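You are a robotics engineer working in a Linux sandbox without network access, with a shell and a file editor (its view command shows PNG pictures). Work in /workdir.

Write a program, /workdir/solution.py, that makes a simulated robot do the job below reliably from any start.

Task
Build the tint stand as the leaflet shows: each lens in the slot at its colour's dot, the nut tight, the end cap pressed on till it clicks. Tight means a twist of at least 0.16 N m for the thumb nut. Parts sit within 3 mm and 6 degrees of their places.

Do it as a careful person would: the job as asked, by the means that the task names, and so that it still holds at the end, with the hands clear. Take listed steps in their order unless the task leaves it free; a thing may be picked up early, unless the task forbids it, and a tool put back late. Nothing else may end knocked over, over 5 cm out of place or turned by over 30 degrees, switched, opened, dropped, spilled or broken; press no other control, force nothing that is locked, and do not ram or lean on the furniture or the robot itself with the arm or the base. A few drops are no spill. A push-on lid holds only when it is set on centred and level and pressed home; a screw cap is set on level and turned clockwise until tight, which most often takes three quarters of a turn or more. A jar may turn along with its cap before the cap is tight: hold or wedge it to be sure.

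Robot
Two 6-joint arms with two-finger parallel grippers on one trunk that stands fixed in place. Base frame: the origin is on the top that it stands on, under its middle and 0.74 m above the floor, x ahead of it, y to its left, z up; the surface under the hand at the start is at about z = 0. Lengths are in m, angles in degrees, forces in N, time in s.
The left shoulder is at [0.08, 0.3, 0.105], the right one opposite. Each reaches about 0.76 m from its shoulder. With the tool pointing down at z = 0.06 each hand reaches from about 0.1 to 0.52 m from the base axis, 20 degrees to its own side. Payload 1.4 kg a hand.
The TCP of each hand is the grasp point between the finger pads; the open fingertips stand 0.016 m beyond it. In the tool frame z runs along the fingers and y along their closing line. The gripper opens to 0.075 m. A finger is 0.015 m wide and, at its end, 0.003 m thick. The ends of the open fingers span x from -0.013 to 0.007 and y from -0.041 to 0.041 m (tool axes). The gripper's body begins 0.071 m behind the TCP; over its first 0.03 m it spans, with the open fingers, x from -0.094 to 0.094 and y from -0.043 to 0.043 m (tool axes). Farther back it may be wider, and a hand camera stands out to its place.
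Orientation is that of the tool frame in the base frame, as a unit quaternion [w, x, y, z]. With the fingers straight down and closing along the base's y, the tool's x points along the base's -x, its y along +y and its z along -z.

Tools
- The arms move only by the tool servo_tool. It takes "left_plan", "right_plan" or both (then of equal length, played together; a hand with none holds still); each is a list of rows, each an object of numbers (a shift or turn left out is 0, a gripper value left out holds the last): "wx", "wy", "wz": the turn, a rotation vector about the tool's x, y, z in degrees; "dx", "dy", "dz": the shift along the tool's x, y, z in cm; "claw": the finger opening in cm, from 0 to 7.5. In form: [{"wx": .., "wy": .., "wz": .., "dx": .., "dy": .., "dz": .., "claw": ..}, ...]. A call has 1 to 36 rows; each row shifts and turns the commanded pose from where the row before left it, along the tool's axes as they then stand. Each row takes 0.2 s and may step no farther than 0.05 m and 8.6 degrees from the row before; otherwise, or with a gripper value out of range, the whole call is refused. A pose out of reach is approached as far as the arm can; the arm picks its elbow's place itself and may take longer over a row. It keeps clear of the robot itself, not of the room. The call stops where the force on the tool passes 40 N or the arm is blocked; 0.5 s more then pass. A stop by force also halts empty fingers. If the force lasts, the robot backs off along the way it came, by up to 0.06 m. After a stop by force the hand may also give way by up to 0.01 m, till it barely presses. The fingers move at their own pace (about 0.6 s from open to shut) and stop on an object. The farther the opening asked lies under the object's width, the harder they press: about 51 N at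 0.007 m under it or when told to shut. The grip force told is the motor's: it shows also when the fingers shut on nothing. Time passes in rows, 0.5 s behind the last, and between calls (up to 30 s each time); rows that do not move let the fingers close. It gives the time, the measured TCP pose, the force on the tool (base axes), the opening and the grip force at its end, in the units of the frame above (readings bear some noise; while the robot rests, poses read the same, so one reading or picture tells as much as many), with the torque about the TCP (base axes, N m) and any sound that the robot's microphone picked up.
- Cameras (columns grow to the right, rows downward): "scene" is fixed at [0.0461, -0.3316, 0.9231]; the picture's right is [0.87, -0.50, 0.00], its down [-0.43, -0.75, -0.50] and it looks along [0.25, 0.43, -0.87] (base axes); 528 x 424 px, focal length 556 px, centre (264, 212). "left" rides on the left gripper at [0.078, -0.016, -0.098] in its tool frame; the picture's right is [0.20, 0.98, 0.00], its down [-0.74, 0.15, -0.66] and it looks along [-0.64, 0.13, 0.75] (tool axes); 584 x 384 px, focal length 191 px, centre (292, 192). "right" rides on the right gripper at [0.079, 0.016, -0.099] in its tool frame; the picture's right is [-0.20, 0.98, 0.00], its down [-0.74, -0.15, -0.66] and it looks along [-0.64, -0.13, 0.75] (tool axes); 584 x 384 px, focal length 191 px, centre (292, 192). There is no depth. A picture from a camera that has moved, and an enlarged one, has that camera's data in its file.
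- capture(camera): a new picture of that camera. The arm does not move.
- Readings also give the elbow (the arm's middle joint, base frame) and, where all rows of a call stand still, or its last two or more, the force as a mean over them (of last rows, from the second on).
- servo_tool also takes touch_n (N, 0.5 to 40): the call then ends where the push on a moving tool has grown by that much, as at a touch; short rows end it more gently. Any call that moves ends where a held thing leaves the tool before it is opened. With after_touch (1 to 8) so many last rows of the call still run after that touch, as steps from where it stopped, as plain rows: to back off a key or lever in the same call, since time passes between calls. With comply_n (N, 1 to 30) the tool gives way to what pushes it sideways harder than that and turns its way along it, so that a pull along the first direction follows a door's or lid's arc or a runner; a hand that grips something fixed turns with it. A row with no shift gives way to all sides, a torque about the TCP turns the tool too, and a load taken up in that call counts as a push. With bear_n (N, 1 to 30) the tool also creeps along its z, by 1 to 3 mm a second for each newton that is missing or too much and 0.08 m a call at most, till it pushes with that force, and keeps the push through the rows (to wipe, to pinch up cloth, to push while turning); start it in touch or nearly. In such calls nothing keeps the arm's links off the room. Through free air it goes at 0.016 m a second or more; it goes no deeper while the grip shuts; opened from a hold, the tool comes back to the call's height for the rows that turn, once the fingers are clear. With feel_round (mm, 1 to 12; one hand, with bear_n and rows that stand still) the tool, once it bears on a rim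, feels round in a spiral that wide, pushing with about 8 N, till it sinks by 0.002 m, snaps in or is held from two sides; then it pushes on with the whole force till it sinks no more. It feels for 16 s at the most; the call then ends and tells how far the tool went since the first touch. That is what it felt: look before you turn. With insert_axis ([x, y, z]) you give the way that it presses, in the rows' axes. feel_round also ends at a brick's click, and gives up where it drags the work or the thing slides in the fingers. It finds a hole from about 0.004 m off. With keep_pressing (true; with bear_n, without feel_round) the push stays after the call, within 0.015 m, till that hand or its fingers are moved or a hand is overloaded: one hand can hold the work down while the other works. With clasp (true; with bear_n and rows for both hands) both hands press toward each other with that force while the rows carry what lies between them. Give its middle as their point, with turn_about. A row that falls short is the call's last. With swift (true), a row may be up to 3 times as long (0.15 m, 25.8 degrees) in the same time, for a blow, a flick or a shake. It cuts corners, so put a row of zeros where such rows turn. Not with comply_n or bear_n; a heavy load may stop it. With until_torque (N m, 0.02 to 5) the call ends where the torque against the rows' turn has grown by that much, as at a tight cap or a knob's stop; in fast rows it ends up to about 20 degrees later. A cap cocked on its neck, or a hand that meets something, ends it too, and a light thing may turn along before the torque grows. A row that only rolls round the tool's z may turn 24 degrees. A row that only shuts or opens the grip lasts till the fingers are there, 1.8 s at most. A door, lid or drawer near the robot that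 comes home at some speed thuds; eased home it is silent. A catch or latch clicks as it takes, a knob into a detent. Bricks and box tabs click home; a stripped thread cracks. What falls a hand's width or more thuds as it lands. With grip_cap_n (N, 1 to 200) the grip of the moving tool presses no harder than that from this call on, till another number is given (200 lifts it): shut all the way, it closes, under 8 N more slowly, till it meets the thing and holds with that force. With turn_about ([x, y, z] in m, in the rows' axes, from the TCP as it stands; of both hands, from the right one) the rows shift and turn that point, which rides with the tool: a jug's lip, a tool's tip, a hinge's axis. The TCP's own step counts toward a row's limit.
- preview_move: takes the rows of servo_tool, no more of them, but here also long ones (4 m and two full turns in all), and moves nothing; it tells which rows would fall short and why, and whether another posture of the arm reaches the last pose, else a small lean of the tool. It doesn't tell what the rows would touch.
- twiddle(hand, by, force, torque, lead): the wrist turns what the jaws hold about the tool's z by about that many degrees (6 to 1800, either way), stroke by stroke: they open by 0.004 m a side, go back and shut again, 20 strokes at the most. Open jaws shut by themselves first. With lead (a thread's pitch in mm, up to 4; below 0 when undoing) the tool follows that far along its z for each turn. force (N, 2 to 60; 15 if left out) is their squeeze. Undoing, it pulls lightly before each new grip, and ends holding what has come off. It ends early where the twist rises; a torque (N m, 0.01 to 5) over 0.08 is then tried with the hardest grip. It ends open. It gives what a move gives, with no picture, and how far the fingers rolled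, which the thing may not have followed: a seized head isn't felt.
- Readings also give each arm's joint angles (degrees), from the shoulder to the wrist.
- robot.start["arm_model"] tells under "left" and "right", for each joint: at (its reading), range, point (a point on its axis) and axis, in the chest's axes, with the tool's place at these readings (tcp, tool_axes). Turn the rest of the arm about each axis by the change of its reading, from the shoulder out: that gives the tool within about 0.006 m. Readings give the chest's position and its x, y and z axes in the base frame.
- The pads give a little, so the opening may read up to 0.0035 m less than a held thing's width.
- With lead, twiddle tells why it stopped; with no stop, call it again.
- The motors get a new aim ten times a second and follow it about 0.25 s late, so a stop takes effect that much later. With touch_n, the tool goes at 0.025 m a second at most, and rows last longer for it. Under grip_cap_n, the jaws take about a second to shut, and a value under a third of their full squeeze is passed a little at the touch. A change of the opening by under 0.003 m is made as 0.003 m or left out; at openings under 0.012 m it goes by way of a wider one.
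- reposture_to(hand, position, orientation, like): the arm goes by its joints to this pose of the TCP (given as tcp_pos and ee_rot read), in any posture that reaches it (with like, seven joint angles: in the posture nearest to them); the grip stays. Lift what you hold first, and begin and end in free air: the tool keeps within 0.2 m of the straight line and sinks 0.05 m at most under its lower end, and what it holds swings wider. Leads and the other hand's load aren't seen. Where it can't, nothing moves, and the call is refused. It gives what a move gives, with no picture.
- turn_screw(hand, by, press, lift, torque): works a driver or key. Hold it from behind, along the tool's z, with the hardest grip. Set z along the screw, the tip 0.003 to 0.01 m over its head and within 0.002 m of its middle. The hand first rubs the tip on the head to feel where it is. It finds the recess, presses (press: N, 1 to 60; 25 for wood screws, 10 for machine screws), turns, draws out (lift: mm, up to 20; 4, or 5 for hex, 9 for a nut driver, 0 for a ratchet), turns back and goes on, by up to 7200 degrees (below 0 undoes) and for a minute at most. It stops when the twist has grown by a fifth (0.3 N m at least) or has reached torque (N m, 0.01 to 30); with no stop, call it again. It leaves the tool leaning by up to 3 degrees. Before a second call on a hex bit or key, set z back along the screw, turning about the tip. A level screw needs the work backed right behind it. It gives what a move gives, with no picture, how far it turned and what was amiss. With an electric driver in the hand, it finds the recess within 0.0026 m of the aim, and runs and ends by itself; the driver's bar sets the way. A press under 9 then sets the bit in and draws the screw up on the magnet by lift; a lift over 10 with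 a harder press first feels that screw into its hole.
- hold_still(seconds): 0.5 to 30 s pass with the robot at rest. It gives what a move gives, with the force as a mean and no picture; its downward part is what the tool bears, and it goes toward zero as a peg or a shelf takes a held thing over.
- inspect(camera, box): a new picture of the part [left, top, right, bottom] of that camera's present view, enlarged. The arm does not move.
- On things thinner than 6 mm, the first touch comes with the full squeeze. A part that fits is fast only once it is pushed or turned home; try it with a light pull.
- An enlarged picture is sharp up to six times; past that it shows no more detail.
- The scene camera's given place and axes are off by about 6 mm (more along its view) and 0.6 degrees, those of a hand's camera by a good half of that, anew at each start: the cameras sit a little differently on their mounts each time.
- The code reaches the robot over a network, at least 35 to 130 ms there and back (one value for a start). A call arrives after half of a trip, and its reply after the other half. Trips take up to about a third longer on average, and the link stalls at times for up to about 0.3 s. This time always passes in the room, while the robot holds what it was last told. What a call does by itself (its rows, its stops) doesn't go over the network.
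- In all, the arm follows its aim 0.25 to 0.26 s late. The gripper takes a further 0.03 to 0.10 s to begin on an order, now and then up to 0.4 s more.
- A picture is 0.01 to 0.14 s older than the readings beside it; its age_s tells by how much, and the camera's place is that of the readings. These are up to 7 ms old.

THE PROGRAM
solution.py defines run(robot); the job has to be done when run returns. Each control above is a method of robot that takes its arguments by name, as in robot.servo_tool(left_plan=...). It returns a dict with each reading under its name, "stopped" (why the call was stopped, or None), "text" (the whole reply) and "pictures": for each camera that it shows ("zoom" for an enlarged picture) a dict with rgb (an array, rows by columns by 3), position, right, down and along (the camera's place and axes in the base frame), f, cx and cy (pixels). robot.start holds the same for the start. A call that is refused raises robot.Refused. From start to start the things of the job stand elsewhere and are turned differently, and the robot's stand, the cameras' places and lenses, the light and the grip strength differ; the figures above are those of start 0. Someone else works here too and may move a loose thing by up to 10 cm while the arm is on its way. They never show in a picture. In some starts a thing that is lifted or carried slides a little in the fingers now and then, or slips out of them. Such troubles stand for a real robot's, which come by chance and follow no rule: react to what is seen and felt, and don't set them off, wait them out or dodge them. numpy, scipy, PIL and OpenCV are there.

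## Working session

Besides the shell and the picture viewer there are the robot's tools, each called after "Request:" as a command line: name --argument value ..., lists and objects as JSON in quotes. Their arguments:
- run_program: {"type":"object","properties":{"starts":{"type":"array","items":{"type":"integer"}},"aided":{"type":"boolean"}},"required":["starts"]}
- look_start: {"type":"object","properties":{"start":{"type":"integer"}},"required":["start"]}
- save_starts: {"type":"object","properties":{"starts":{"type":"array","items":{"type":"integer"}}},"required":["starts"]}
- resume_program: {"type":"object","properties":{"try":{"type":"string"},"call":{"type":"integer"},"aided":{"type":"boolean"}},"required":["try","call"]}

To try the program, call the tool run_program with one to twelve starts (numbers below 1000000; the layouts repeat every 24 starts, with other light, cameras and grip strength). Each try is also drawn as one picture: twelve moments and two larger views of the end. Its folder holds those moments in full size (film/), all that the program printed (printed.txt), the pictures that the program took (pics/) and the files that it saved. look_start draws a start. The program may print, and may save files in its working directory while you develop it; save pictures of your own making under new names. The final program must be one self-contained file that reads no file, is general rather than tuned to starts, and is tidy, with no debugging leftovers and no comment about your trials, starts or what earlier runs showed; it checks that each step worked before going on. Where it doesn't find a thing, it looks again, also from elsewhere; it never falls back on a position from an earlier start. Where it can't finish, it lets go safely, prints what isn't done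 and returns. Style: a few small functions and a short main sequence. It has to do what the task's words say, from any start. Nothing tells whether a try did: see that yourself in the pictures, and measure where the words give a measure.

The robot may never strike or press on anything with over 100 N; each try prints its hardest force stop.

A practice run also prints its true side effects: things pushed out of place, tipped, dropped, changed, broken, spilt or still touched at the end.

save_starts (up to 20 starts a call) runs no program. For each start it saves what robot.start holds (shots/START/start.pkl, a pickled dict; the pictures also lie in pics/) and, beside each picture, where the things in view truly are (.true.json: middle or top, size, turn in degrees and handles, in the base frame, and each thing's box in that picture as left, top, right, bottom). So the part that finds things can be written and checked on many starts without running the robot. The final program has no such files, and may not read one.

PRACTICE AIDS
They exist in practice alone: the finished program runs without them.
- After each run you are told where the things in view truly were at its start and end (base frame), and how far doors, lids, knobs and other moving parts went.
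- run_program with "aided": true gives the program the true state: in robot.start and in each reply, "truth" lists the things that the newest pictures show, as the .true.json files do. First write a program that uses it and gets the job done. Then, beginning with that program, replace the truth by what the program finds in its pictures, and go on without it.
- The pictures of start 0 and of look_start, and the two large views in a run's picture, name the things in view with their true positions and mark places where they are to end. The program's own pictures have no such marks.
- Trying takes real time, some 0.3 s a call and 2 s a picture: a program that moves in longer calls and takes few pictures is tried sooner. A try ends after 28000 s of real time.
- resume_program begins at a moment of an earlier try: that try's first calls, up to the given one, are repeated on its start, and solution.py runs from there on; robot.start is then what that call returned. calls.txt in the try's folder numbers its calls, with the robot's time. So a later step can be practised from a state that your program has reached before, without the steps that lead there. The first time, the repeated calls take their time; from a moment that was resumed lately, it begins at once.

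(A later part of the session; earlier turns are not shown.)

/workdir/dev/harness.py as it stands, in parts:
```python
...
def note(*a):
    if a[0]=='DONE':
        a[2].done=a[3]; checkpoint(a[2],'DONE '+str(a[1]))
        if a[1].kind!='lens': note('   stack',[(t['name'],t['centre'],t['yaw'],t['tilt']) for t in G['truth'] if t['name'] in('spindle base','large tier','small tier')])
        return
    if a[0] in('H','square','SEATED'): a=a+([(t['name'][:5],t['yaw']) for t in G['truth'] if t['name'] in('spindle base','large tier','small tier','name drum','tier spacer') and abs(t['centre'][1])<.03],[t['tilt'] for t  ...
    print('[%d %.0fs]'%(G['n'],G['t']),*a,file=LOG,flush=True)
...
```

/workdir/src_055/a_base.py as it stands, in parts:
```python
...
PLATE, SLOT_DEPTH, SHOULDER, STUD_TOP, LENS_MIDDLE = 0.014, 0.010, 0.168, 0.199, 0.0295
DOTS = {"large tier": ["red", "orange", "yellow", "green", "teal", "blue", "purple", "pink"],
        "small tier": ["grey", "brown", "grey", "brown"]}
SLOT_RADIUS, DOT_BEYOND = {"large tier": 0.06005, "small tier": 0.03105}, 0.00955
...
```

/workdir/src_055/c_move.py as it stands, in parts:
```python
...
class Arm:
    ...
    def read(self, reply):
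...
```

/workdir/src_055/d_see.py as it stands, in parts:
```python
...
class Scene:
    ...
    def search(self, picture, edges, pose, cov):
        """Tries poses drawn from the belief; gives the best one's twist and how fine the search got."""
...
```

```bash
cd /workdir; for k in 48 49 50 52 53 54 55 58 59; do echo "== $k"; grep -E '^\[[0-9]+ [0-9]+s\] (   stack|H )' runs/055_start$k/log.txt | sed -E "s/spindle base/B/; s/large tier/L/; s/small tier/S/" | awk '{print}' | cut -c1-210 | tail -n +3 | awk 'NR<=4 || NR%2==0'; done
```

```text
== 48
[275 498s]    stack [('B', [0.255, -0.001, 0.1], -5.0, 0), ('L', [0.255, -0.001, 0.043], -8.0, 0), ('S', [0.119, 0.084, 0.015], 65.0, 0)]
[934 1752s]    stack [('B', [0.256, -0.001, 0.1], -6.0, 0), ('L', [0.255, -0.001, 0.043], -7.0, 0), ('S', [0.119, 0.084, 0.015], 65.0, 0)]
[1039 1974s]    stack [('B', [0.256, -0.001, 0.1], -6.0, 0), ('L', [0.256, -0.001, 0.043], -7.0, 0), ('S', [0.256, -0.002, 0.101], -6.0, 0)]
[1238 2347s]    stack [('B', [0.256, -0.001, 0.1], -6.0, 0), ('L', [0.256, -0.001, 0.043], -7.0, 0), ('S', [0.256, -0.001, 0.101], -5.0, 0)]
[1337 2524s] H 0.17849637769840368 [('spind', -6.0), ('large', -8.0), ('small', -6.0)] [0, 0, 5, 0, 0, 0, 0, 0, 0, 5, 5, 0]
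[1363 2610s] H 0.1765559275114259 [('spind', -6.0), ('large', -8.0), ('small', -6.0)] [0, 0, 5, 0, 0, 0, 0, 0, 0, 5, 5, 0]
[1389 2699s] H 0.17439191921135894 [('spind', -6.0), ('large', -8.0), ('small', -6.0)] [0, 0, 5, 0, 0, 0, 0, 0, 0, 5, 5, 0]
[1415 2788s] H 0.1720305777046489 [('spind', -6.0), ('large', -8.0), ('small', -6.0)] [0, 0, 5, 0, 0, 0, 0, 0, 0, 5, 5, 0]
[1442 2860s] H 0.17053247401133853 [('spind', -6.0), ('large', -8.0), ('small', -7.0)] [0, 0, 5, 0, 0, 0, 0, 0, 0, 5, 5, 0]
[1477 2931s]    stack [('B', [0.255, -0.001, 0.1], -6.0, 0), ('L', [0.255, -0.001, 0.043], -8.0, 0), ('S', [0.255, 0.0, 0.101], -7.0, 0)]
== 49
[280 436s]    stack [('B', [0.244, 0.005, 0.1], 1.0, 0), ('L', [0.244, 0.006, 0.043], 1.0, 0), ('S', [0.18, -0.348, 0.015], 78.0, 0)]
[751 1320s]    stack [('B', [0.244, 0.005, 0.1], 1.0, 0), ('L', [0.244, 0.006, 0.043], 2.0, 0), ('S', [0.18, -0.348, 0.015], 78.0, 0)]
[798 1417s]    stack [('B', [0.244, 0.005, 0.1], 1.0, 0), ('L', [0.244, 0.006, 0.043], 2.0, 0), ('S', [0.244, 0.005, 0.101], 2.0, 0)]
[966 1706s]    stack [('B', [0.244, 0.005, 0.1], 1.0, 0), ('L', [0.244, 0.005, 0.043], 2.0, 0), ('S', [0.244, 0.005, 0.101], 1.0, 0)]
[1038 1822s] H 0.17811276140908194 [('spind', 1.0), ('large', 2.0), ('small', 1.0)] [0, 0, 0, 0, 5, 0, 0, 0, 0, 0, 5, 0]
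[1064 1910s] H 0.17575473167574554 [('spind', 1.0), ('large', 2.0), ('small', 1.0)] [0, 0, 0, 0, 5, 0, 0, 0, 0, 0, 5, 0]
[1090 1998s] H 0.17346319988693443 [('spind', 1.0), ('large', 2.0), ('small', 1.0)] [0, 0, 0, 0, 5, 0, 0, 0, 0, 0, 5, 0]
[1116 2088s] H 0.17115578325480213 [('spind', 0.0), ('large', 2.0), ('small', 0.0)] [0, 0, 0, 0, 5, 0, 0, 0, 0, 0, 5, 0]
[1144 2161s] H 0.16981069750566152 [('spind', 0.0), ('large', 2.0), ('small', 0.0)] [0, 0, 0, 0, 5, 0, 0, 0, 0, 0, 5, 0]
[1176 2230s]    stack [('B', [0.244, 0.006, 0.1], 0.0, 0), ('L', [0.244, 0.006, 0.043], 2.0, 0), ('S', [0.244, 0.005, 0.101], 0.0, 0)]
== 50
[309 553s]    stack [('B', [0.248, 0.003, 0.1], -3.0, 0), ('L', [0.248, 0.003, 0.043], -3.0, 0), ('S', [0.43, 0.147, 0.015], -129.0, 0)]
[630 1104s]    stack [('B', [0.248, 0.003, 0.1], -3.0, 0), ('L', [0.248, 0.002, 0.043], -3.0, 0), ('S', [0.43, 0.147, 0.015], -129.0, 0)]
[684 1212s]    stack [('B', [0.248, 0.003, 0.1], -3.0, 0), ('L', [0.248, 0.002, 0.043], -3.0, 0), ('S', [0.248, 0.003, 0.101], -3.0, 0)]
[1085 2033s]    stack [('B', [0.246, 0.002, 0.1], 0.0, 0), ('L', [0.246, 0.002, 0.043], -3.0, 0), ('S', [0.246, 0.002, 0.101], -2.0, 0)]
[1198 2250s] H 0.16615826066053851 [('spind', 0.0), ('large', -3.0), ('small', -3.0)] [0, 0, 0, 0, 5, 0, 0, 0, 0, 0, 0, 0]
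[1224 2336s] H 0.16468983364087053 [('spind', 0.0), ('large', -6.0), ('small', -9.0)] [0, 0, 0, 0, 4, 0, 0, 0, 0, 0, 0, 0]
[1262 2441s] H 0.16457540821572283 [('spind', 0.0), ('large', -7.0), ('small', -9.0)] [0, 0, 0, 0, 5, 0, 0, 0, 4, 0, 0, 0]
[1288 2532s] H 0.1634226959382176 [('spind', -1.0), ('large', -7.0), ('small', -9.0)] [5, 0, 0, 0, 0, 0, 0, 0, 5, 0, 0, 0]
[1326 2650s] H 0.16483820706941957 [('spind', -1.0), ('large', -8.0), ('small', -9.0)] [5, 0, 0, 0, 0, 0, 0, 0, 0, 0, 0, 0]
[1381 2788s] H 0.16474507273257652 [('spind', -1.0), ('large', -8.0), ('small', -9.0)] [0, 5, 0, 0, 0, 5, 0, 4, 0, 0, 0, 0]
== 52
[213 365s]    stack [('B', [0.241, -0.004, 0.1], -2.0, 0), ('L', [0.24, -0.004, 0.043], -2.0, 0), ('S', [0.198, -0.206, 0.015], -34.0, 0)]
[732 1465s]    stack [('B', [0.241, -0.004, 0.1], -2.0, 0), ('L', [0.241, -0.004, 0.043], -3.0, 0), ('S', [0.198, -0.206, 0.015], -34.0, 0)]
[796 1597s]    stack [('B', [0.241, -0.004, 0.1], -2.0, 0), ('L', [0.241, -0.004, 0.043], -3.0, 0), ('S', [0.241, -0.004, 0.101], -4.0, 0)]
[968 1894s]    stack [('B', [0.241, -0.004, 0.1], -2.0, 0), ('L', [0.241, -0.005, 0.043], -2.0, 0), ('S', [0.241, -0.005, 0.101], -2.0, 0)]
[1075 2097s] H 0.17793225457394515 [('spind', -12.0), ('large', -12.0), ('small', -12.0)] [0, 0, 0, 0, 0, 0, 0, 0, 0, 0, 5, 0]
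[1101 2189s] H 0.1755039075202708 [('spind', -13.0), ('large', -13.0), ('small', -13.0)] [0, 0, 0, 0, 0, 0, 0, 0, 0, 0, 5, 0]
[1127 2280s] H 0.17315437835718048 [('spind', -19.0), ('large', -19.0), ('small', -19.0)] [0, 0, 0, 0, 0, 0, 0, 0, 0, 0, 5, 0]
[1153 2374s] H 0.17051782958120884 [('spind', -26.0), ('large', -26.0), ('small', -26.0)] [0, 0, 0, 0, 0, 0, 0, 0, 0, 0, 5, 0]
[1174 2430s]    stack [('B', [0.221, -0.017, 0.1], -27.0, 0), ('L', [0.221, -0.017, 0.043], -27.0, 0), ('S', [0.221, -0.017, 0.101], -27.0, 0)]
== 53
[257 435s]    stack [('B', [0.239, 0.006, 0.1], 2.0, 0), ('L', [0.239, 0.005, 0.043], 2.0, 0), ('S', [0.192, -0.251, 0.015], 53.0, 0)]
[701 1302s]    stack [('B', [0.239, 0.006, 0.1], 2.0, 0), ('L', [0.239, 0.006, 0.043], 3.0, 0), ('S', [0.192, -0.251, 0.015], 53.0, 0)]
[732 1354s]    stack [('B', [0.239, 0.006, 0.1], 2.0, 0), ('L', [0.239, 0.006, 0.043], 3.0, 0), ('S', [0.239, 0.006, 0.101], 2.0, 0)]
[894 1624s]    stack [('B', [0.239, 0.006, 0.1], 2.0, 0), ('L', [0.239, 0.006, 0.043], 3.0, 0), ('S', [0.24, 0.006, 0.101], 1.0, 0)]
[963 1750s] H 0.17845681224319263 [('spind', -3.0), ('large', -2.0), ('small', -3.0), ('tier ', -117.0)] [0, 0, 0, 0, 0, 0, 0, 0, 0, 4]
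[989 1838s] H 0.1755379181776719 [('spind', -10.0), ('large', -9.0), ('small', -10.0), ('tier ', -124.0)] [0, 0, 0, 0, 0, 0, 0, 0, 0, 5]
[1015 1924s] H 0.17320149708274707 [('spind', -12.0), ('large', -11.0), ('small', -12.0), ('tier ', -126.0)] [0, 0, 0, 0, 0, 0, 0, 0, 0, 5]
[1041 2010s] H 0.17067219592740052 [('spind', -14.0), ('large', -13.0), ('small', -14.0), ('tier ', -127.0)] [0, 0, 0, 0, 0, 0, 0, 0, 0, 5]
[1069 2082s] H 0.16959016338949404 [('spind', -14.0), ('large', -14.0), ('small', -15.0), ('tier ', -128.0)] [0, 0, 0, 0, 0, 0, 0, 0, 0, 5]
[1104 2159s]    stack [('B', [0.226, -0.004, 0.1], -14.0, 0), ('L', [0.226, -0.003, 0.043], -14.0, 0), ('S', [0.227, -0.004, 0.101], -15.0, 0)]
== 54
[238 383s]    stack [('B', [0.229, -0.014, 0.1], -94.0, 0), ('L', [0.229, -0.014, 0.043], -92.0, 0), ('S', [0.179, -0.222, 0.015], 14.0, 0)]
[783 1337s]    stack [('B', [0.229, -0.012, 0.1], -93.0, 0), ('L', [0.229, -0.013, 0.043], -92.0, 0), ('S', [0.179, -0.222, 0.015], 14.0, 0)]
[842 1449s]    stack [('B', [0.229, -0.012, 0.1], -93.0, 0), ('L', [0.229, -0.013, 0.043], -92.0, 0), ('S', [0.229, -0.013, 0.101], -92.0, 0)]
[1053 1788s]    stack [('B', [0.229, -0.012, 0.1], -93.0, 0), ('L', [0.229, -0.012, 0.043], -91.0, 0), ('S', [0.229, -0.013, 0.101], -91.0, 0)]
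[1147 1972s] H 0.17837967558306161 [('spind', -93.0), ('large', -91.0), ('small', -92.0)] [0, 5, 0, 0, 0, 0, 0, 0, 0, 5, 0, 0]
[1173 2061s] H 0.17640390188525115 [('spind', -94.0), ('large', -91.0), ('small', -92.0)] [0, 5, 0, 0, 0, 0, 0, 0, 0, 5, 0, 0]
[1199 2149s] H 0.17410065114665088 [('spind', -94.0), ('large', -91.0), ('small', -92.0)] [0, 5, 0, 0, 0, 0, 0, 0, 0, 5, 0, 0]
[1225 2240s] H 0.17175227810370083 [('spind', -94.0), ('large', -91.0), ('small', -92.0)] [0, 5, 0, 0, 0, 0, 0, 0, 0, 5, 0, 0]
[1252 2314s] H 0.17036956783266205 [('spind', -94.0), ('large', -92.0), ('small', -93.0)] [0, 5, 0, 0, 0, 0, 0, 0, 0, 5, 0, 0]
[1288 2387s]    stack [('B', [0.229, -0.012, 0.1], -94.0, 0), ('L', [0.229, -0.012, 0.043], -92.0, 0), ('S', [0.229, -0.013, 0.101], -93.0, 0)]
== 55
[249 402s]    stack [('B', [0.244, 0.01, 0.1], -2.0, 0), ('L', [0.244, 0.01, 0.043], -2.0, 0), ('S', [0.285, -0.171, 0.015], -102.0, 0)]
[537 896s]    stack [('B', [0.244, 0.01, 0.1], -2.0, 0), ('L', [0.244, 0.01, 0.043], -1.0, 0), ('S', [0.285, -0.171, 0.015], -102.0, 0)]
[570 956s]    stack [('B', [0.244, 0.01, 0.1], -2.0, 0), ('L', [0.244, 0.01, 0.043], -1.0, 0), ('S', [0.244, 0.01, 0.101], -1.0, 0)]
[843 1496s]    stack [('B', [0.244, 0.01, 0.1], -2.0, 0), ('L', [0.244, 0.01, 0.043], -1.0, 0), ('S', [0.244, 0.01, 0.101], 0.0, 0)]
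[939 1659s] H 0.17810852514172482 [('spind', -2.0), ('large', -2.0), ('small', -1.0)] [0, 0, 0, 0, 5, 0, 0, 0, 5, 0, 0]
[965 1748s] H 0.17583682068680237 [('spind', -3.0), ('large', -2.0), ('small', -1.0)] [0, 0, 0, 0, 5, 0, 0, 0, 5, 0, 0]
[991 1836s] H 0.17338734741426015 [('spind', -5.0), ('large', -4.0), ('small', -3.0)] [0, 0, 0, 0, 5, 0, 0, 0, 5, 0, 0]
[1017 1925s] H 0.17091375118175886 [('spind', -5.0), ('large', -4.0), ('small', -4.0)] [0, 0, 0, 0, 5, 0, 0, 0, 5, 0, 0]
[1041 1983s]    stack [('B', [0.246, 0.015, 0.1], -7.0, 0), ('L', [0.246, 0.015, 0.043], -6.0, 0), ('S', [0.246, 0.015, 0.101], -6.0, 0)]
== 58
[276 472s]    stack [('B', [0.229, -0.005, 0.1], 180.0, 0), ('L', [0.229, -0.004, 0.043], 179.0, 0), ('S', [0.303, -0.38, 0.015], 28.0, 0)]
[658 1200s]    stack [('B', [0.229, -0.005, 0.1], 179.0, 0), ('L', [0.229, -0.005, 0.043], 180.0, 0), ('S', [0.303, -0.38, 0.015], 28.0, 0)]
[690 1262s]    stack [('B', [0.229, -0.005, 0.1], 179.0, 0), ('L', [0.229, -0.005, 0.043], 180.0, 0), ('S', [0.229, -0.005, 0.101], -179.0, 0)]
[841 1532s]    stack [('B', [0.229, -0.005, 0.1], 179.0, 0), ('L', [0.229, -0.005, 0.043], 179.0, 0), ('S', [0.229, -0.005, 0.101], -180.0, 0)]
[963 1748s] H 0.17827171282002666 [('spind', 180.0), ('large', 179.0), ('small', -180.0)] [4, 3, 0, 0, 0, 5, 0, 0, 0, 0, 0, 3]
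[989 1837s] H 0.17627259258158037 [('spind', 179.0), ('large', 179.0), ('small', -180.0)] [4, 3, 0, 0, 0, 5, 0, 0, 0, 0, 0, 3]
[1015 1927s] H 0.17411659565291265 [('spind', 179.0), ('large', 179.0), ('small', -180.0)] [5, 3, 0, 0, 0, 5, 0, 0, 0, 0, 0, 3]
[1041 2019s] H 0.17194383510490027 [('spind', 179.0), ('large', 179.0), ('small', -180.0)] [5, 2, 0, 0, 0, 5, 0, 0, 0, 0, 0, 3]
[1070 2096s] H 0.17056306464660817 [('spind', 179.0), ('large', 179.0), ('small', 179.0)] [5, 0, 0, 0, 0, 5, 0, 0, 0, 0, 0, 3]
[1106 2168s]    stack [('B', [0.229, -0.004, 0.1], 179.0, 0), ('L', [0.229, -0.004, 0.043], 179.0, 0), ('S', [0.229, -0.005, 0.101], 179.0, 0)]
== 59
[221 343s]    stack [('B', [0.239, -0.004, 0.1], 6.0, 0), ('L', [0.239, -0.004, 0.043], 7.0, 0), ('S', [0.23, -0.33, 0.015], -124.0, 0)]
[526 889s]    stack [('B', [0.239, -0.004, 0.1], 6.0, 0), ('L', [0.239, -0.004, 0.043], 8.0, 0), ('S', [0.23, -0.33, 0.015], -124.0, 0)]
[558 949s]    stack [('B', [0.239, -0.004, 0.1], 6.0, 0), ('L', [0.239, -0.004, 0.043], 8.0, 0), ('S', [0.239, -0.004, 0.101], 7.0, 0)]
[1179 2024s]    stack [('B', [0.243, -0.012, 0.1], -4.0, 0), ('L', [0.244, -0.012, 0.043], 0.0, 0), ('S', [0.243, -0.012, 0.101], 5.0, 0)]
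[1250 2151s] H 0.17817976116961548 [('spind', -5.0), ('large', -1.0), ('small', 2.0)] [5, 5, 5, 0, 5, 0, 3, 0, 0, 0, 0]
[1276 2241s] H 0.17576410059094144 [('spind', -6.0), ('large', -3.0), ('small', 1.0)] [5, 5, 5, 0, 5, 0, 3, 0, 0, 0, 0]
[1302 2330s] H 0.17334024108770674 [('spind', -10.0), ('large', -7.0), ('small', -3.0)] [5, 5, 5, 0, 5, 0, 3, 0, 0, 0, 0]
[1328 2422s] H 0.1706708636171694 [('spind', -13.0), ('large', -10.0), ('small', -6.0)] [5, 5, 5, 0, 5, 0, 3, 0, 0, 0, 0]
[1357 2498s] H 0.16948507656307849 [('spind', -13.0), ('large', -10.0), ('small', -7.0)] [5, 5, 5, 0, 5, 0, 3, 0, 0, 0, 0]
```

```bash
cd /workdir; for k in 52 53 ; do echo "== $k"; grep -E ' stroke ' runs/055_start$k/log.txt | cut -c1-250 | awk 'NR%3==0'; grep -E ' stroke ' runs/055_start$k/log.txt | tail -2 | cut -c1-300; done
```

```text
== 52
[1082 2128s] stroke False 107.33969221678147 0.0262 [0.06, 0.15, 0.09] [-0.1, -5.7, -3.7] [0]
[1095 2173s] stroke False 108.4629630519393 0.027 [0.27, 0.31, 0.05] [0.8, -3.1, 0.6] [0]
[1108 2219s] stroke False 108.59347621584361 0.0279 [0.54, 0.26, 0.05] [0.5, -8.3, -0.4] [0]
[1121 2264s] stroke False 108.62894447361575 0.0269 [0.45, 0.02, 0.06] [-0.9, -6.9, -1.9] [0]
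[1134 2311s] stroke False 107.78238234569352 0.026 [0.11, 0.21, 0.04] [-0.3, -5.7, -1.3] [0]
[1147 2358s] stroke False 107.87612907929885 0.0275 [0.5, 0.27, 0.05] [0.8, -7.1, 0.2] [0]
[1160 2405s] stroke False 108.81272469720804 0.0277 [0.44, 0.1, 0.08] [-0.9, -6.9, -7.7] [0]
[1164 2415s] stroke True 2.1457387976416418 0.0262 [0.03, -0.28, -0.29] [-4.9, -2.7, -0.4] [0]
[1169 2421s] stroke True 4.094407147800036 0.0258 [0.06, 0.08, 0.75] [2.7, 0.1, 6.5] [0, 0.47, 0.75]
== 53
[970 1779s] stroke False 108.01834565879106 0.026 [-0.02, 0.16, 0.06] [0.4, -5.0, 0.8] [0]
[983 1823s] stroke False 108.6474699221197 0.0272 [0.57, 0.32, 0.06] [0.5, -7.5, 0.5] [0]
[996 1865s] stroke False 108.7451073523333 0.0278 [0.62, 0.3, 0.07] [1.2, -7.3, -0.1] [0]
[1009 1908s] stroke False 107.79657228851659 0.0264 [-0.33, 0.05, 0.09] [-0.6, -4.0, 0.3] [0]
[1022 1952s] stroke False 108.28815561112319 0.026 [0.25, 0.26, 0.06] [0.3, -5.8, 1.0] [0]
[1035 1994s] stroke False 108.53510522444107 0.0276 [0.31, 0.31, 0.08] [0.7, -6.1, 0.5] [0]
[1048 2037s] stroke False 108.57875030208331 0.0268 [0.49, 0.1, 0.07] [0.2, -6.5, -0.4] [0]
[1067 2081s] stroke True 21.381643930695432 0.0276 [0.0, 0.13, 0.49] [2.8, 0.2, 5.6] [0, 0.18, 0.21, 0.3, 0.26, 0.31, 0.4, 0.49]
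[1057 2065s] stroke True 51.61574957859283 0.0278 [0.04, 0.16, -0.18] [-0.4, -1.9, 0.3] [0]
[1067 2081s] stroke True 21.381643930695432 0.0276 [0.0, 0.13, 0.49] [2.8, 0.2, 5.6] [0, 0.18, 0.21, 0.3, 0.26, 0.31, 0.4, 0.49]
```

```bash
cd /workdir; sed -n '/^\[934 /,/^\[1039 /p' runs/055_start48/log.txt | grep -v '  fit' | cut -c1-160 | head -70
```

```text
[934 1752s] CHECKPOINT 934 DONE spacer real 2053 cpu 130
[934 1752s]    stack [('spindle base', [0.256, -0.001, 0.1], -6.0, 0), ('large tier', [0.255, -0.001, 0.043], -7.0, 0), ('small tier', [0.119, 0.084, 0.015], 65
[934 1752s] pick right small tier
[948 1785s] line up [-0.3 -4.4  9.  -0.2  0.3  0.1]
[954 1792s] line up [-0.   0.7 -1.   0.  -0.  -0.2]
[957 1799s] down [0.0013 0.     0.204 ] [0.3147 1.0726 0.4655] [1.7, 4.2, 2.0]
[960 1806s] down [0.    0.    0.172] [ 1.1406  2.3267 -6.8146] [-1.7, -2.2, 15.0]
[962 1810s] down [ 0.0003 -0.0002  0.172 ] [ 0.9998  1.6615 -6.752 ] [-2.4, -1.4, 13.5]
[964 1815s] down [ 0.0004 -0.0005  0.172 ] [ 1.4501  1.225  -6.9587] [-1.4, -1.0, 12.5]
[966 1820s] down [-0.0002 -0.0003  0.172 ] [ 1.2401  2.253  -7.0919] [-1.9, -2.2, 13.7]
[968 1825s] down [ 0.0012 -0.0017  0.172 ] [ 1.0576 -0.4514 -7.4014] [-0.4, -1.3, 11.8]
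[970 1830s] down [-0.0001  0.0012  0.172 ] [ 1.8133  2.1566 -7.2837] [-0.9, -2.6, 14.3]
[972 1835s] down [0.0007 0.001  0.172 ] [ 1.4987  0.8175 -7.081 ] [-2.7, -1.5, 14.0]
[974 1839s] down [ 0.0005 -0.0003  0.172 ] [ 0.7201  0.5957 -7.0923] [-1.6, -1.5, 13.6]
[976 1845s] down [-0.0003  0.0006  0.172 ] [ 1.4064  1.8949 -7.1153] [-2.1, -2.2, 14.0]
[978 1850s] down [-0.0012 -0.0014  0.172 ] [ 0.3752  2.1995 -7.024 ] [-1.8, -2.2, 13.8]
[980 1855s] down [ 0.0006 -0.0001  0.172 ] [ 0.8238  1.1516 -7.2544] [-1.1, -0.7, 12.9]
[982 1860s] down [-0.0006  0.0006  0.172 ] [ 2.2928  1.908  -6.8977] [-1.3, -3.1, 14.6]
[984 1865s] down [ 0.0004 -0.      0.172 ] [ 1.4222  0.8923 -7.1474] [-1.6, -1.7, 13.2]
[986 1870s] down [-0.0006 -0.0004  0.172 ] [ 1.5501  1.155  -7.0678] [-1.6, -0.7, 12.9]
[987 1872s] !! trouble the small tier does not go over the shaft
[987 1872s] recover
[987 1872s] clear_hands
[988 1875s] put_aside right
[990 1875s] set_down right
[1000 1899s] park left
[1001 1900s] park right
[1003 1910s] check_stand
[1005 1910s] survey
[1005 1910s] pick right small tier
[1018 1938s] line up [ 1.9  3.1  4.   0.4 -1.1 -0.6]
[1021 1941s] line up [-0.3  0.1 -1.  -0.1 -0.4 -0.5]
[1026 1951s] down [0.0013 0.     0.204 ] [0.118  1.0925 1.9516] [3.3, 4.3, 3.0]
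[1031 1961s] down [0.    0.    0.172] [0.7277 0.1845 0.7914] [3.1, 2.6, 1.7]
[1032 1965s] slid -0.0007794033330803668 [2.7, 2.8, 0.6]
[1036 1970s] park right
```

```bash
cd /workdir; sed -n '/^\[934 /,/^\[1039 /p' runs/055_start48/log.txt | grep  '  fit' | cut -c1-160 | head -40; cat src/c_move.py | sed -n 1,180p
```

```text
[934 1752s]   fit right spacer 0.89 moved [-0.  -0.  -0.   0.  -0.   0.1] 
[938 1766s]   fit right small tier 0.98 moved [-0.1  0.1  0.1 -0.   0.  -0. ] err [-13.3  -1.4   0.2] dyaw -0 tilt 0 z [0.0, 0.03]
[941 1770s]   fit right small tier 0.97 moved [ 0.  0.  0.  0.  0. -0.] err [-13.2  -1.4   0.2] dyaw -0 tilt 0 z [0.0, 0.03]
[945 1775s]   fit right small tier 0.94 moved [-0.7  0.6  1.6 -0.1  0.1 -0.3] err [-14.   -1.4   2.7] dyaw -0 tilt 0 z [0.024, 0.055]
[947 1785s]   fit right stand 0.86 moved [ 0.2  0.2 -0.  -0.   0.   0. ] err [-13.6  -4.7  -0.3] dyaw -1 tilt 0 z [0.0, 0.199]
[947 1785s]   fit right small tier 0.94 moved [-0. -0. -0. -0.  0.  0.] err [-11.4  -3.9   1.7] dyaw -0 tilt 0 z [0.212, 0.242]
[948 1785s]   fit left stand 0.73 moved [-0.  -0.1 -0.  -0.  -0.   0. ] err [-13.7  -4.6  -0.3] dyaw -1 tilt 0 z [0.0, 0.199]
[948 1785s]   fit left small tier 0.95 moved [ 0.5 -0.9 -0.6  0.1  0.  -0.1] err [-12.4  -4.2   1.1] dyaw -0 tilt 0 z [0.212, 0.242]
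[953 1792s]   fit right stand 0.83 moved [-0.1 -0.1  0.   0.  -0.   0.1] err [-13.7  -4.4  -0.3] dyaw -1 tilt 0 z [0.0, 0.199]
[953 1792s]   fit right small tier 0.95 moved [ 0.  0. -0.  0. -0.  0.] err [-12.9  -4.    0.8] dyaw -1 tilt 0 z [0.202, 0.232]
[954 1792s]   fit left stand 0.85 moved [-0. -0. -0. -0. -0.  0.] err [-13.7  -4.4  -0.3] dyaw -1 tilt 0 z [0.0, 0.199]
[954 1792s]   fit left small tier 0.97 moved [-0.2  0.4  0.2  0.   0.1 -0.1] err [-12.5  -3.9   1.1] dyaw -1 tilt 0 z [0.202, 0.232]
[989 1875s]   fit left small tier 0.96 moved [ 0.1 -0.8 -0.4 -0.1  0.1 -0.5] err [-12.3  -3.2   1.1] dyaw -1 tilt 0 z [0.207, 0.237]
[990 1875s]   fit right small tier 0.93 moved [ 0.   0.1  0.  -0.  -0.   0.2] err [-12.2  -3.2   1.1] dyaw -1 tilt 0 z [0.207, 0.237]
[993 1886s]   fit right small tier 0.97 moved [ 0.  0.  0. -0. -0.  0.] err [-21.5  -7.3  -1.3] dyaw -1 tilt 1 z [0.033, 0.066]
[1000 1899s]   fit right small tier 0.95 moved [ 2.6  2.7 -0.   0.1 -0.   0.6] err [-20.   -5.2  -0.1] dyaw 0 tilt 0 z [0.0, 0.03]
[1004 1910s]   fit left collar None moved [ 0.  0.  0. -0.  0. -0.] err [-14.2  -4.    0.2] dyaw 171 tilt 0 z [0.014, 0.028]
[1004 1910s]   fit left large tier 0.91 moved [-2.5  1.7  0.   0.  -0.   0.3] err [-11.9  -2.4   0.5] dyaw -0 tilt 0 z [0.028, 0.058]
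[1004 1910s]   fit left stand 0.78 moved [ 0.2  0.2  0.  -0.  -0.   0. ] err [-11.5  -2.5  -0.3] dyaw -1 tilt 0 z [0.0, 0.199]
[1005 1910s]   fit right collar None moved [-0.  0. -0. -0. -0.  0.] err [-12.1  -2.1   0.2] dyaw 171 tilt 0 z [0.014, 0.028]
[1005 1910s]   fit right large tier 0.89 moved [ 0.2 -0.3 -0.  -0.   0.  -0.1] err [-12.2  -2.6   0.5] dyaw -0 tilt 0 z [0.028, 0.058]
[1005 1910s]   fit right stand 0.79 moved [ 0.1  0.  -0.   0.   0.  -0.2] err [-11.8  -2.8  -0.3] dyaw -1 tilt 0 z [0.0, 0.199]
[1008 1918s]   fit right small tier 0.97 moved [-0.2  1.7 -0.   0.1 -0.  -0.2] err [-21.4  -6.2  -0.1] dyaw -0 tilt 0 z [0.0, 0.03]
[1010 1920s]   fit right small tier 0.97 moved [-0.   0.1 -0.   0.  -0.  -0. ] err [-21.4  -6.2  -0.1] dyaw -0 tilt 0 z [0.0, 0.03]
[1014 1926s]   fit right small tier 0.97 moved [-0.2  0.2  0.5  0.4 -0.  -0.3] err [-21.2  -5.9   0.8] dyaw -0 tilt 0 z [0.026, 0.057]
[1017 1938s]   fit right stand 1.0 moved [ 0.1 -0.1 -0.   0.  -0.   0.3] err [-12.   -2.8  -0.3] dyaw -1 tilt 0 z [0.0, 0.199]
[1017 1938s]   fit right small tier 0.97 moved [ 0. -0.  0.  0. -0.  0.] err [-11.   -3.4   1.2] dyaw -1 tilt 1 z [0.206, 0.238]
[1018 1938s]   fit left stand 0.39 moved [ 0.  -0.1  0.   0.   0.  -0. ] err [-12.1  -2.8  -0.3] dyaw -1 tilt 0 z [0.0, 0.199]
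[1018 1938s]   fit left stand 0.88 moved [-0.  -0.4 -0.  -0.   0.   0. ] err [-12.4  -2.7  -0.3] dyaw -1 tilt 0 z [0.0, 0.199]
[1018 1938s]   fit left small tier 0.96 moved [-0.2 -0.  -0.  -0.  -0.   0. ] err [-11.   -3.3   1.1] dyaw -1 tilt 1 z [0.206, 0.238]
[1020 1941s]   fit right stand 1.0 moved [ 0.3 -0.  -0.  -0.  -0.   0.3] err [-12.3  -3.   -0.3] dyaw -1 tilt 0 z [0.0, 0.199]
[1020 1941s]   fit right small tier 0.97 moved [ 0.  0. -0. -0.  0. -0.] err [-11.7  -2.5   1.7] dyaw -0 tilt 0 z [0.201, 0.232]
[1021 1941s]   fit left stand 0.86 moved [ 0.1  0.  -0.  -0.   0.   0. ] err [-12.3  -3.1  -0.3] dyaw -1 tilt 0 z [0.0, 0.199]
[1021 1941s]   fit left small tier 0.96 moved [-0.2  0.1 -0.6 -0.  -0.   0. ] err [-11.6  -2.4   1.2] dyaw -0 tilt 0 z [0.201, 0.232]
[1035 1970s]   fit left small tier 0.97 moved [ 0.3 -0.3  0.1 -0.1  0.   0. ] err [-12.6  -2.5   0.3] dyaw -1 tilt 0 z [0.086, 0.116]
[1036 1970s]   fit right small tier 0.95 moved [ 0.2  0.1  0.  -0.   0.  -0.1] err [-12.6  -2.7   0.3] dyaw -1 tilt 0 z [0.086, 0.116]
[1038 1974s]   fit left small tier 0.97 moved [-0.1 -0.   0.  -0.   0.   0. ] err [-12.6  -2.6   0.3] dyaw -1 tilt 0 z [0.086, 0.116]
[1039 1974s]   fit right small tier 0.98 moved [ 0.2 -0.1  0.  -0.  -0.  -0. ] err [-12.7  -2.8   0.3] dyaw -1 tilt 0 z [0.086, 0.116]


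# ---------------------------------------------------------------- one arm

STICTION = np.array([0.05, 0.15, 0.15, 0.45, 0.42, 0.45])
WOBBLE = spread(0.9, 0.9, 0.22, 0.22)
ROW_KEYS, ROW_UNITS = ("dx", "dy", "dz", "wx", "wy", "wz"), np.repeat([100, 1 / DEG], 3)
STRIDE, SWING = 0.04, 7 * DEG


def eased(count):
    share = np.linspace(0, 1, int(1.5 * count) + 3)[1:, None]
    return share * share * (3 - 2 * share)


def glide(side, start, end):
    """Rows of joint angles that go evenly from one posture to another."""
    tools = forward(side, np.linspace(start, end, 11))[-1]
    steps = norm(untwist(inv(tools[:-1]) @ tools[1:]).reshape(-1, 2, 3), axis=2)
    return start + (end - start) * eased(10 * (steps / [STRIDE, SWING]).max())


def straight(start, end, stride):
    """Rows of poses that go straight from one pose to another."""
    step = untwist(inv(start) @ end)
    return start @ twist(step * eased(max(norm(step[:3]) / stride, norm(step[3:]) / SWING)))


class Arm:
    """Moves one arm by its joint readings q, and knows where those truly put it."""

    def __init__(self, robot, belief, name):
        self.robot, self.belief, self.name, self.side = robot, belief, name, SIDES[name]
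        self.offsets = belief.grow([1.4, 1.4, 1.9, 1.9, 1.5, 1.5])
        self.sag = belief.grow([0, 0.03, 0.1, 0.2, 0, 0], [0, 0.03, 0.38, 0.72, 0, 0])
        self.seating = belief.grow(spread(4.5, 0.7, 0.02, 0))
        self.mount = belief.grow(spread(3.5, 3.5, 0.35, 0.35))
        self.wobble = belief.grow(WOBBLE)
        self.held = self.held_width = self.table = self.q = None
        self.way_back = []
        self.read(robot.start)
        self.restart()

    def restart(self):
        """The commanded pose is the measured one now."""
        self.sent, self.aim = forward(self.side, self.q)[-1], self.q
        self.bias, self.heading = np.zeros(6), np.zeros(6)

    def read(self, reply):
        w, x, y, z = reply[self.name + "_ee_rot"]
        tool = twist([*reply[self.name + "_tcp_pos"], *Rotation.from_quat([x, y, z, w]).as_rotvec()])
        q = inverse(self.side, tool)
        if self.q is not None:
            keep = np.exp(-norm(q - self.q) / 50)
            self.belief.loosen(self.wobble, WOBBLE * np.sqrt(1 - keep ** 2), keep)
        self.q, self.width, self.reply = q, reply[self.name + "_grip_width"], reply

    def joint_error(self, q, x):
        load = 0.35 * self.held.shape.mass if self.held else 0
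        return x[..., self.offsets] + x[..., self.sag] * weight_torques(self.side, q, load)

    def frames(self, q, x=None):
        x = self.belief.mean if x is None else x
        seating = twist(x[..., self.seating])
        *links, tool = [seating @ frame for frame in forward(self.side, q + self.joint_error(q, x))]
        return *links, tool @ twist(x[..., self.wobble])

    def pose(self, x=None):
        return self.frames(self.q, x)[-1]

    def camera(self, x=None):
        x = self.belief.mean if x is None else x
        return self.pose(x) @ MOUNTS[self.side] @ twist(x[..., self.mount])

    def calibrated(self):
        """Whether the tool's tilt is known to a degree."""
        jac = self.belief.linearise(self.pose, self.belief.mean)[1][3:]
        return np.linalg.eigvalsh(jac @ self.belief.cov @ jac.T)[1] < DEG ** 2

    def exact_reading(self, tool):
        """The joint readings at which the tool truly has this pose."""
        x = self.belief.mean
        true = inverse(self.side, inv(twist(x[self.seating])) @ tool @ inv(twist(x[self.wobble])))
        return true - self.joint_error(true - self.joint_error(true, x), x)

    def leeway(self, q):
        """Degrees left to each joint's limits, which hold for its reading and for its true angle."""
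        true = q + self.joint_error(q, self.belief.mean)
        return np.minimum(np.minimum(q, true) - LOWEST, HIGHEST - np.maximum(q, true))

    def reading(self, tool):
        """The same, but the tool leans outward about its tips where the wrist cannot bend far enough."""
        for _ in range(8):
            q = self.exact_reading(tool)
            tips = shift(*np.moveaxis(origin(tool @ TIP), -1, 0)) @ turn("z", q[..., 0])
            tool = tips @ turn("y", 0.45 * np.minimum(self.leeway(q)[..., 3] - 2.5, 0) * (q[..., 3] > 0)) @ inv(tips) @ tool
        return q

    def solids(self, q, width, x=None):
        *links, tool = self.frames(q, x)
        fingers = [(solid, tool @ shift(y=sign * width / 2)) for sign in FINGERS for solid in FINGERS[sign]]
        return [*zip(LINKS, links), *fingers, *[(solid, tool) for solid in HAND], (CAMERA_BODY, tool @ MOUNTS[self.side])]

    def picture(self, box=None):
        if box is None:
            return Picture(self, self.robot.capture(camera=self.name)["pictures"][self.name])
        return Picture(self, self.robot.inspect(camera=self.name, box=[float(v) for v in box])["pictures"]["zoom"])

    def row(self, q):
        """The servo row that brings the readings to q, making up for the joints' friction."""
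        self.heading = np.clip(self.heading + (q - self.aim) / 0.1, -1, 1)
        command = forward(self.side, np.clip(q + self.bias + STICTION * self.heading, LOWEST, HIGHEST))[-1]
        step = untwist(inv(self.sent) @ command) * ROW_UNITS
        self.sent, self.aim = command, q
        return dict(zip(ROW_KEYS, step.tolist()))

    def servo(self, rows, **options):
        self.read(self.robot.servo_tool(**{self.name + "_plan": rows}, **options))

    def play(self, path, rest=3, **options):
        """Runs through rows of joint readings; tells whether one of the options ended that early."""
        path = np.vstack([path] + [path[-1]] * rest)
        for first in range(0, len(path), 36):
            before = self.sent, self.aim
            try:
                self.servo([self.row(q) for q in path[first:first + 36]], **options)
            except self.robot.Refused as refusal:
                self.sent, self.aim = before
                raise Trouble(refusal) from None
            stopped = self.reply["stopped"]
            if stopped or "out of reach" in self.reply["text"]:
                note("stop", self.reply["text"])
                self.restart()
                if not options or not stopped or "limit" in stopped:
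                    raise Trouble(f"the {self.name} arm was stopped: {stopped or 'out of reach'}")
                return True
        return False

    def rebase(self):
        """Takes the lag that is left in free air for the joints' bias."""
        self.bias, self.aim = self.bias + self.aim - self.q, self.q

    def push(self, *tools, stride=0.006):
        """Goes straight through these true poses, whatever it touches; gives how far short it ends."""
        tools = [self.frames(self.aim)[-1], *tools]
        self.play(self.reading(np.vstack([straight(a, b, stride) for a, b in zip(tools, tools[1:])])))
        return origin(tools[-1]) - origin(self.pose())

    def reach(self, tool, stride=0.02, within=1 * MM):
        """Goes straight to a true pose in free air."""
        for _ in range(4):
            short = self.push(tool, stride=stride)
            self.rebase()
            if norm(short) < within:
                break

    def step(self, before=HERE, after=HERE):
        """Moves the commanded pose by a step given in the world's frame (before) or the tool's (after)."""
        return self.push(before @ self.frames(self.aim)[-1] @ after, stride=0.01)

    def feel_down(self, force, seek):
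        """Presses straight down, seeking a hole within so many millimetres, until the hand sinks no more.

        Tells whether something clicked."""
        self.servo([{}] * 3, bear_n=force, feel_round=seek, insert_axis=(-self.pose()[2, :3]).tolist())
        self.restart()
        heard = self.reply["text"].partition("heard:")[2].split("\n")[0]
        return "snap" in heard or "click" in heard

    def grip(self, width):
        """Sets the opening, unless the hand holds something."""
        if not self.held:
            self.servo([{"claw": 100 * width}], grip_cap_n=200)

    def empty(self):
        return not self.held or self.width < max(self.held_width - 0.004, 0.0016)

    def tool_for(self, pose):
        """The tool's pose that brings the held thing to this pose."""
        return pose @ inv(self.held.pose()) @ self.pose()
```

```bash
cd /workdir; sed -n '/^\[278 /,/^\[520 /p' runs/055_start54/log.txt | grep -v '  fit' | grep -vE 'park|line up|small \[|survey|clear_hands|check_stand|recover' | cut -c1-170 | head -50; echo; sed -n '/^\[75[0-9] /,/^\[78[0-9] /p' runs/055_start56/log.txt | cut -c1-170 | head -20
```

```text
[278 438s] !! INJECT teal lens
[280 441s] !! trouble injected slip
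[286 450s] find_lens teal lens
[317 552s] spot [ 0.35   -0.195   0.0408] 9.032086382594956
[317 552s] examine teal lens
[324 571s] searched 0.56015533 [ 0.3573 -0.1927  0.0317]
[325 576s] lens choice 1 5 0 -4.3
[325 576s] pick right teal lens
[334 589s] lens choice dips [(9.5, 7.5), (-9.5, 7.5)]
[352 620s] PECK (9.5, 7.5) [  6.0456  -0.7069  12.5382   1.9135  -4.6574 -22.9354] [-1.9, -4.4, 10.8]
[367 644s] PECK (-9.5, 7.5) [  6.6784  -1.1146  11.3044   0.4079  -5.522  -14.6837] [-0.1, -4.4, 11.8]
[392 681s] PECK (9.5, 7.5) [  3.5234  -0.6839  14.5208  -1.5854  -6.8215 -18.7109] [-2.5, -9.4, 20.1]
[402 699s] PECK (-9.5, 7.5) [ 8.1619  4.2366 16.0596 -2.1965  0.6671 -0.4798] [-1.8, -8.5, 22.0]
[421 725s] stop time: 725.4
left_tcp_pos: [0.3064, 0.2536, 0.2554]
left_ee_rot: [0.24, 0.512, 0.821, -0.079]
left_wrist_force: [0.3, 0.8, 0.6]
left_ft_torque: [0.0, 0.02, -0.03]
left_grip_width: 0.0139
left_finger_force: 0.1
left_joint angles: [5.2, -11.9, 0.0, 85.6, 84.6, 69.8, -54.7]
left_elbow: [0.0262, 0.303, 0.3629]
right_tcp_pos: [0.2883, 0.0031, 0.0883]
right_ee_rot: [0.074, -0.683, 0.697, 0.206]
right_wrist_force: [-0.6, -2.4, 15.7]
right_ft_torque: [-0.1, 0.09, 0.05]
right_grip_width: 0.0031
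right_finger_force: 58.1
right_joint angles: [47.0, 21.6, 0.0, 87.1, 61.0, 66.7, -39.8]
right_elbow: [0.1401, -0.214, 0.35]
right joints allow a turn about the tool's z of: [160.0, -80.0]
chest position: [-0.0001, -0.0001, 0.1051]
chest axes: [[1.0, 0.0, 0.0002], [0.0, 1.0, 0.0], [-0.0002, 0.0, 1.0]]
stops so far: 1, the hardest at 41 N
stopped in row 2 (right hand): the force on the tool passed its limit at 41 N (the readings are from after the stop); the commanded pose is now the measured one
[421 725s] !! trouble the right arm was stopped: stopped in row 2 (right hand): the force on the tool passed its limit at 41 N (the readings are from after the stop); the
[426 733s] lens choice dips [(-9.5, 3), (-9.5, 7.5)]
[450 767s] stop time: 766.8
left_tcp_pos: [0.3089, 0.2545, 0.2537]
left_ee_rot: [0.245, 0.509, 0.821, -0.077]
left_wrist_force: [-0.3, 0.4, -0.2]
left_ft_torque: [0.02, 0.02, 0.02]
left_grip_width: 0.0139
left_finger_force: 0.1
left_joint angles: [4.9, -12.2, 0.0, 86.4, 83.6, 69.8, -54.7]
left_elbow: [0.0238, 0.3029, 0.3629]
right_tcp_pos: [0.2813, 0.0064, 0.0858]
right_ee_rot: [-0.217, 0.708, -0.586, -0.329]
right_wrist_force: [-2.8, -6.4, 10.3]
right_ft_torque: [0.06, 0.05, 0.09]

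[751 1456s] down [0.    0.    0.172] [-0.3945  0.3891 -0.2995] [1.3, 5.0, 1.9]
[752 1460s] slid 0.0005144973336889264 [1.9, 2.2, 0.3]
[755 1464s]   fit left small tier 0.98 moved [-0.1 -0.1  0.1 -0.  -0.1 -0.1] err [ 0.  -2.9  0.3] dyaw -1 tilt 0 z [0.086, 0.116]
[756 1464s]   fit right small tier 0.95 moved [ 0.  -0.1  0.1  0.1 -0.  -0.1] err [ 0.1 -2.9  0.3] dyaw -1 tilt 0 z [0.086, 0.116]
[756 1464s] park right
[758 1469s]   fit left small tier 0.98 moved [ 0.1 -0.   0.  -0.  -0.   0. ] err [ 0.1 -2.8  0.3] dyaw -1 tilt 0 z [0.086, 0.116]
[759 1469s]   fit right small tier 0.96 moved [-0.1 -0.  -0.  -0.   0.  -0. ] err [ 0.1 -2.9  0.3] dyaw -1 tilt 0 z [0.086, 0.116]
[759 1469s] CHECKPOINT 759 DONE small tier real 1667 cpu 102
[759 1469s]    stack [('spindle base', [0.243, 0.016, 0.1], -176.0, 0), ('large tier', [0.243, 0.016, 0.043], -176.0, 0), ('small tier', [0.243, 0.016, 0.101], -174.0, 0)
[759 1469s] lens choice 1 5 0 -4.4
[759 1469s] pick right brown lens
[762 1475s]   fit right rack 0.24 moved [-0.1 -0.1  0.   0.  -0.  -0. ] 
[762 1475s]   fit right rack 0.41 moved [-0.5  2.7  0.   0.  -0.  -3.8] 
[762 1475s]   fit right rack 0.63 moved [22.2  3.   0.   0.  -0.  -4.2] 
[763 1475s]   fit right brown lens 0.41 moved [-0.1 -0.7 -0.   1.1 -0.   0.2] err [-0.6 -5.7  0.1] dyaw -91 tilt 5 z [0.006, 0.057]
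[763 1475s]   fit right brown lens 0.9 moved [ 0.  -0.6 -0.4  4.7 -0.2 -1.1] err [ 0.9 -5.5 -0.4] dyaw -92 tilt 5 z [0.006, 0.057]
[763 1475s] !! Trouble in pick the brown lens has moved
[763 1475s] !! trouble the brown lens has moved
[763 1475s] recover
[763 1475s] clear_hands
```

```bash
cd /workdir; cat > dev/seatq.py <<'E'
import re,glob,numpy as np
out=[]
for f in sorted(glob.glob('runs/05[45]_start*/log.txt')):
    L=open(f).read().split('\n')
    for i,l in enumerate(L):
        if '] SEATED' in l:
            j=i; qs={}
            while j>0 and ' square ' not in L[j]:
                m=re.search(r'fit (left|right) (\w+) lens ([\d.]+|None)',L[j])
                if m and m.group(3)!='None': qs.setdefault(m.group(1),[]).append(float(m.group(3)))
                j-=1
            b=sorted([max(v) for v in qs.values()],reverse=True)
            out.append((b[0] if b else 0,b[1] if len(b)>1 else -1,f.split('/')[1],l[:14]))
out.sort(); print(len(out)); 
for o in out[:14]: print(o)
print(np.percentile([o[0] for o in out],[5,25,50]))
E
python3 dev/seatq.py
```

```text
193
(0.58, 0.34, '055_start53', '[616 1134s] SE')
(0.76, 0.57, '055_start59', '[952 1672s] SE')
(0.79, 0.62, '055_start59', '[1004 1745s] S')
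(0.81, 0.77, '055_start48', '[465 873s] SEA')
(0.82, 0.74, '055_start59', '[1048 1803s] S')
(0.84, 0.72, '055_start57', '[865 1650s] SE')
(0.84, 0.81, '055_start49', '[934 1656s] SE')
(0.85, 0.83, '055_start49', '[634 1096s] SE')
(0.86, 0.81, '055_start55', '[744 1284s] SE')
(0.86, 0.84, '055_start50', '[987 1859s] SE')
(0.86, 0.86, '055_start50', '[526 925s] SEA')
(0.86, 0.86, '055_start53', '[325 554s] SEA')
(0.87, 0.75, '055_start56', '[308 548s] SEA')
(0.87, 0.81, '055_start59', '[1146 1973s] S')
[0.86 0.9  0.92]
```

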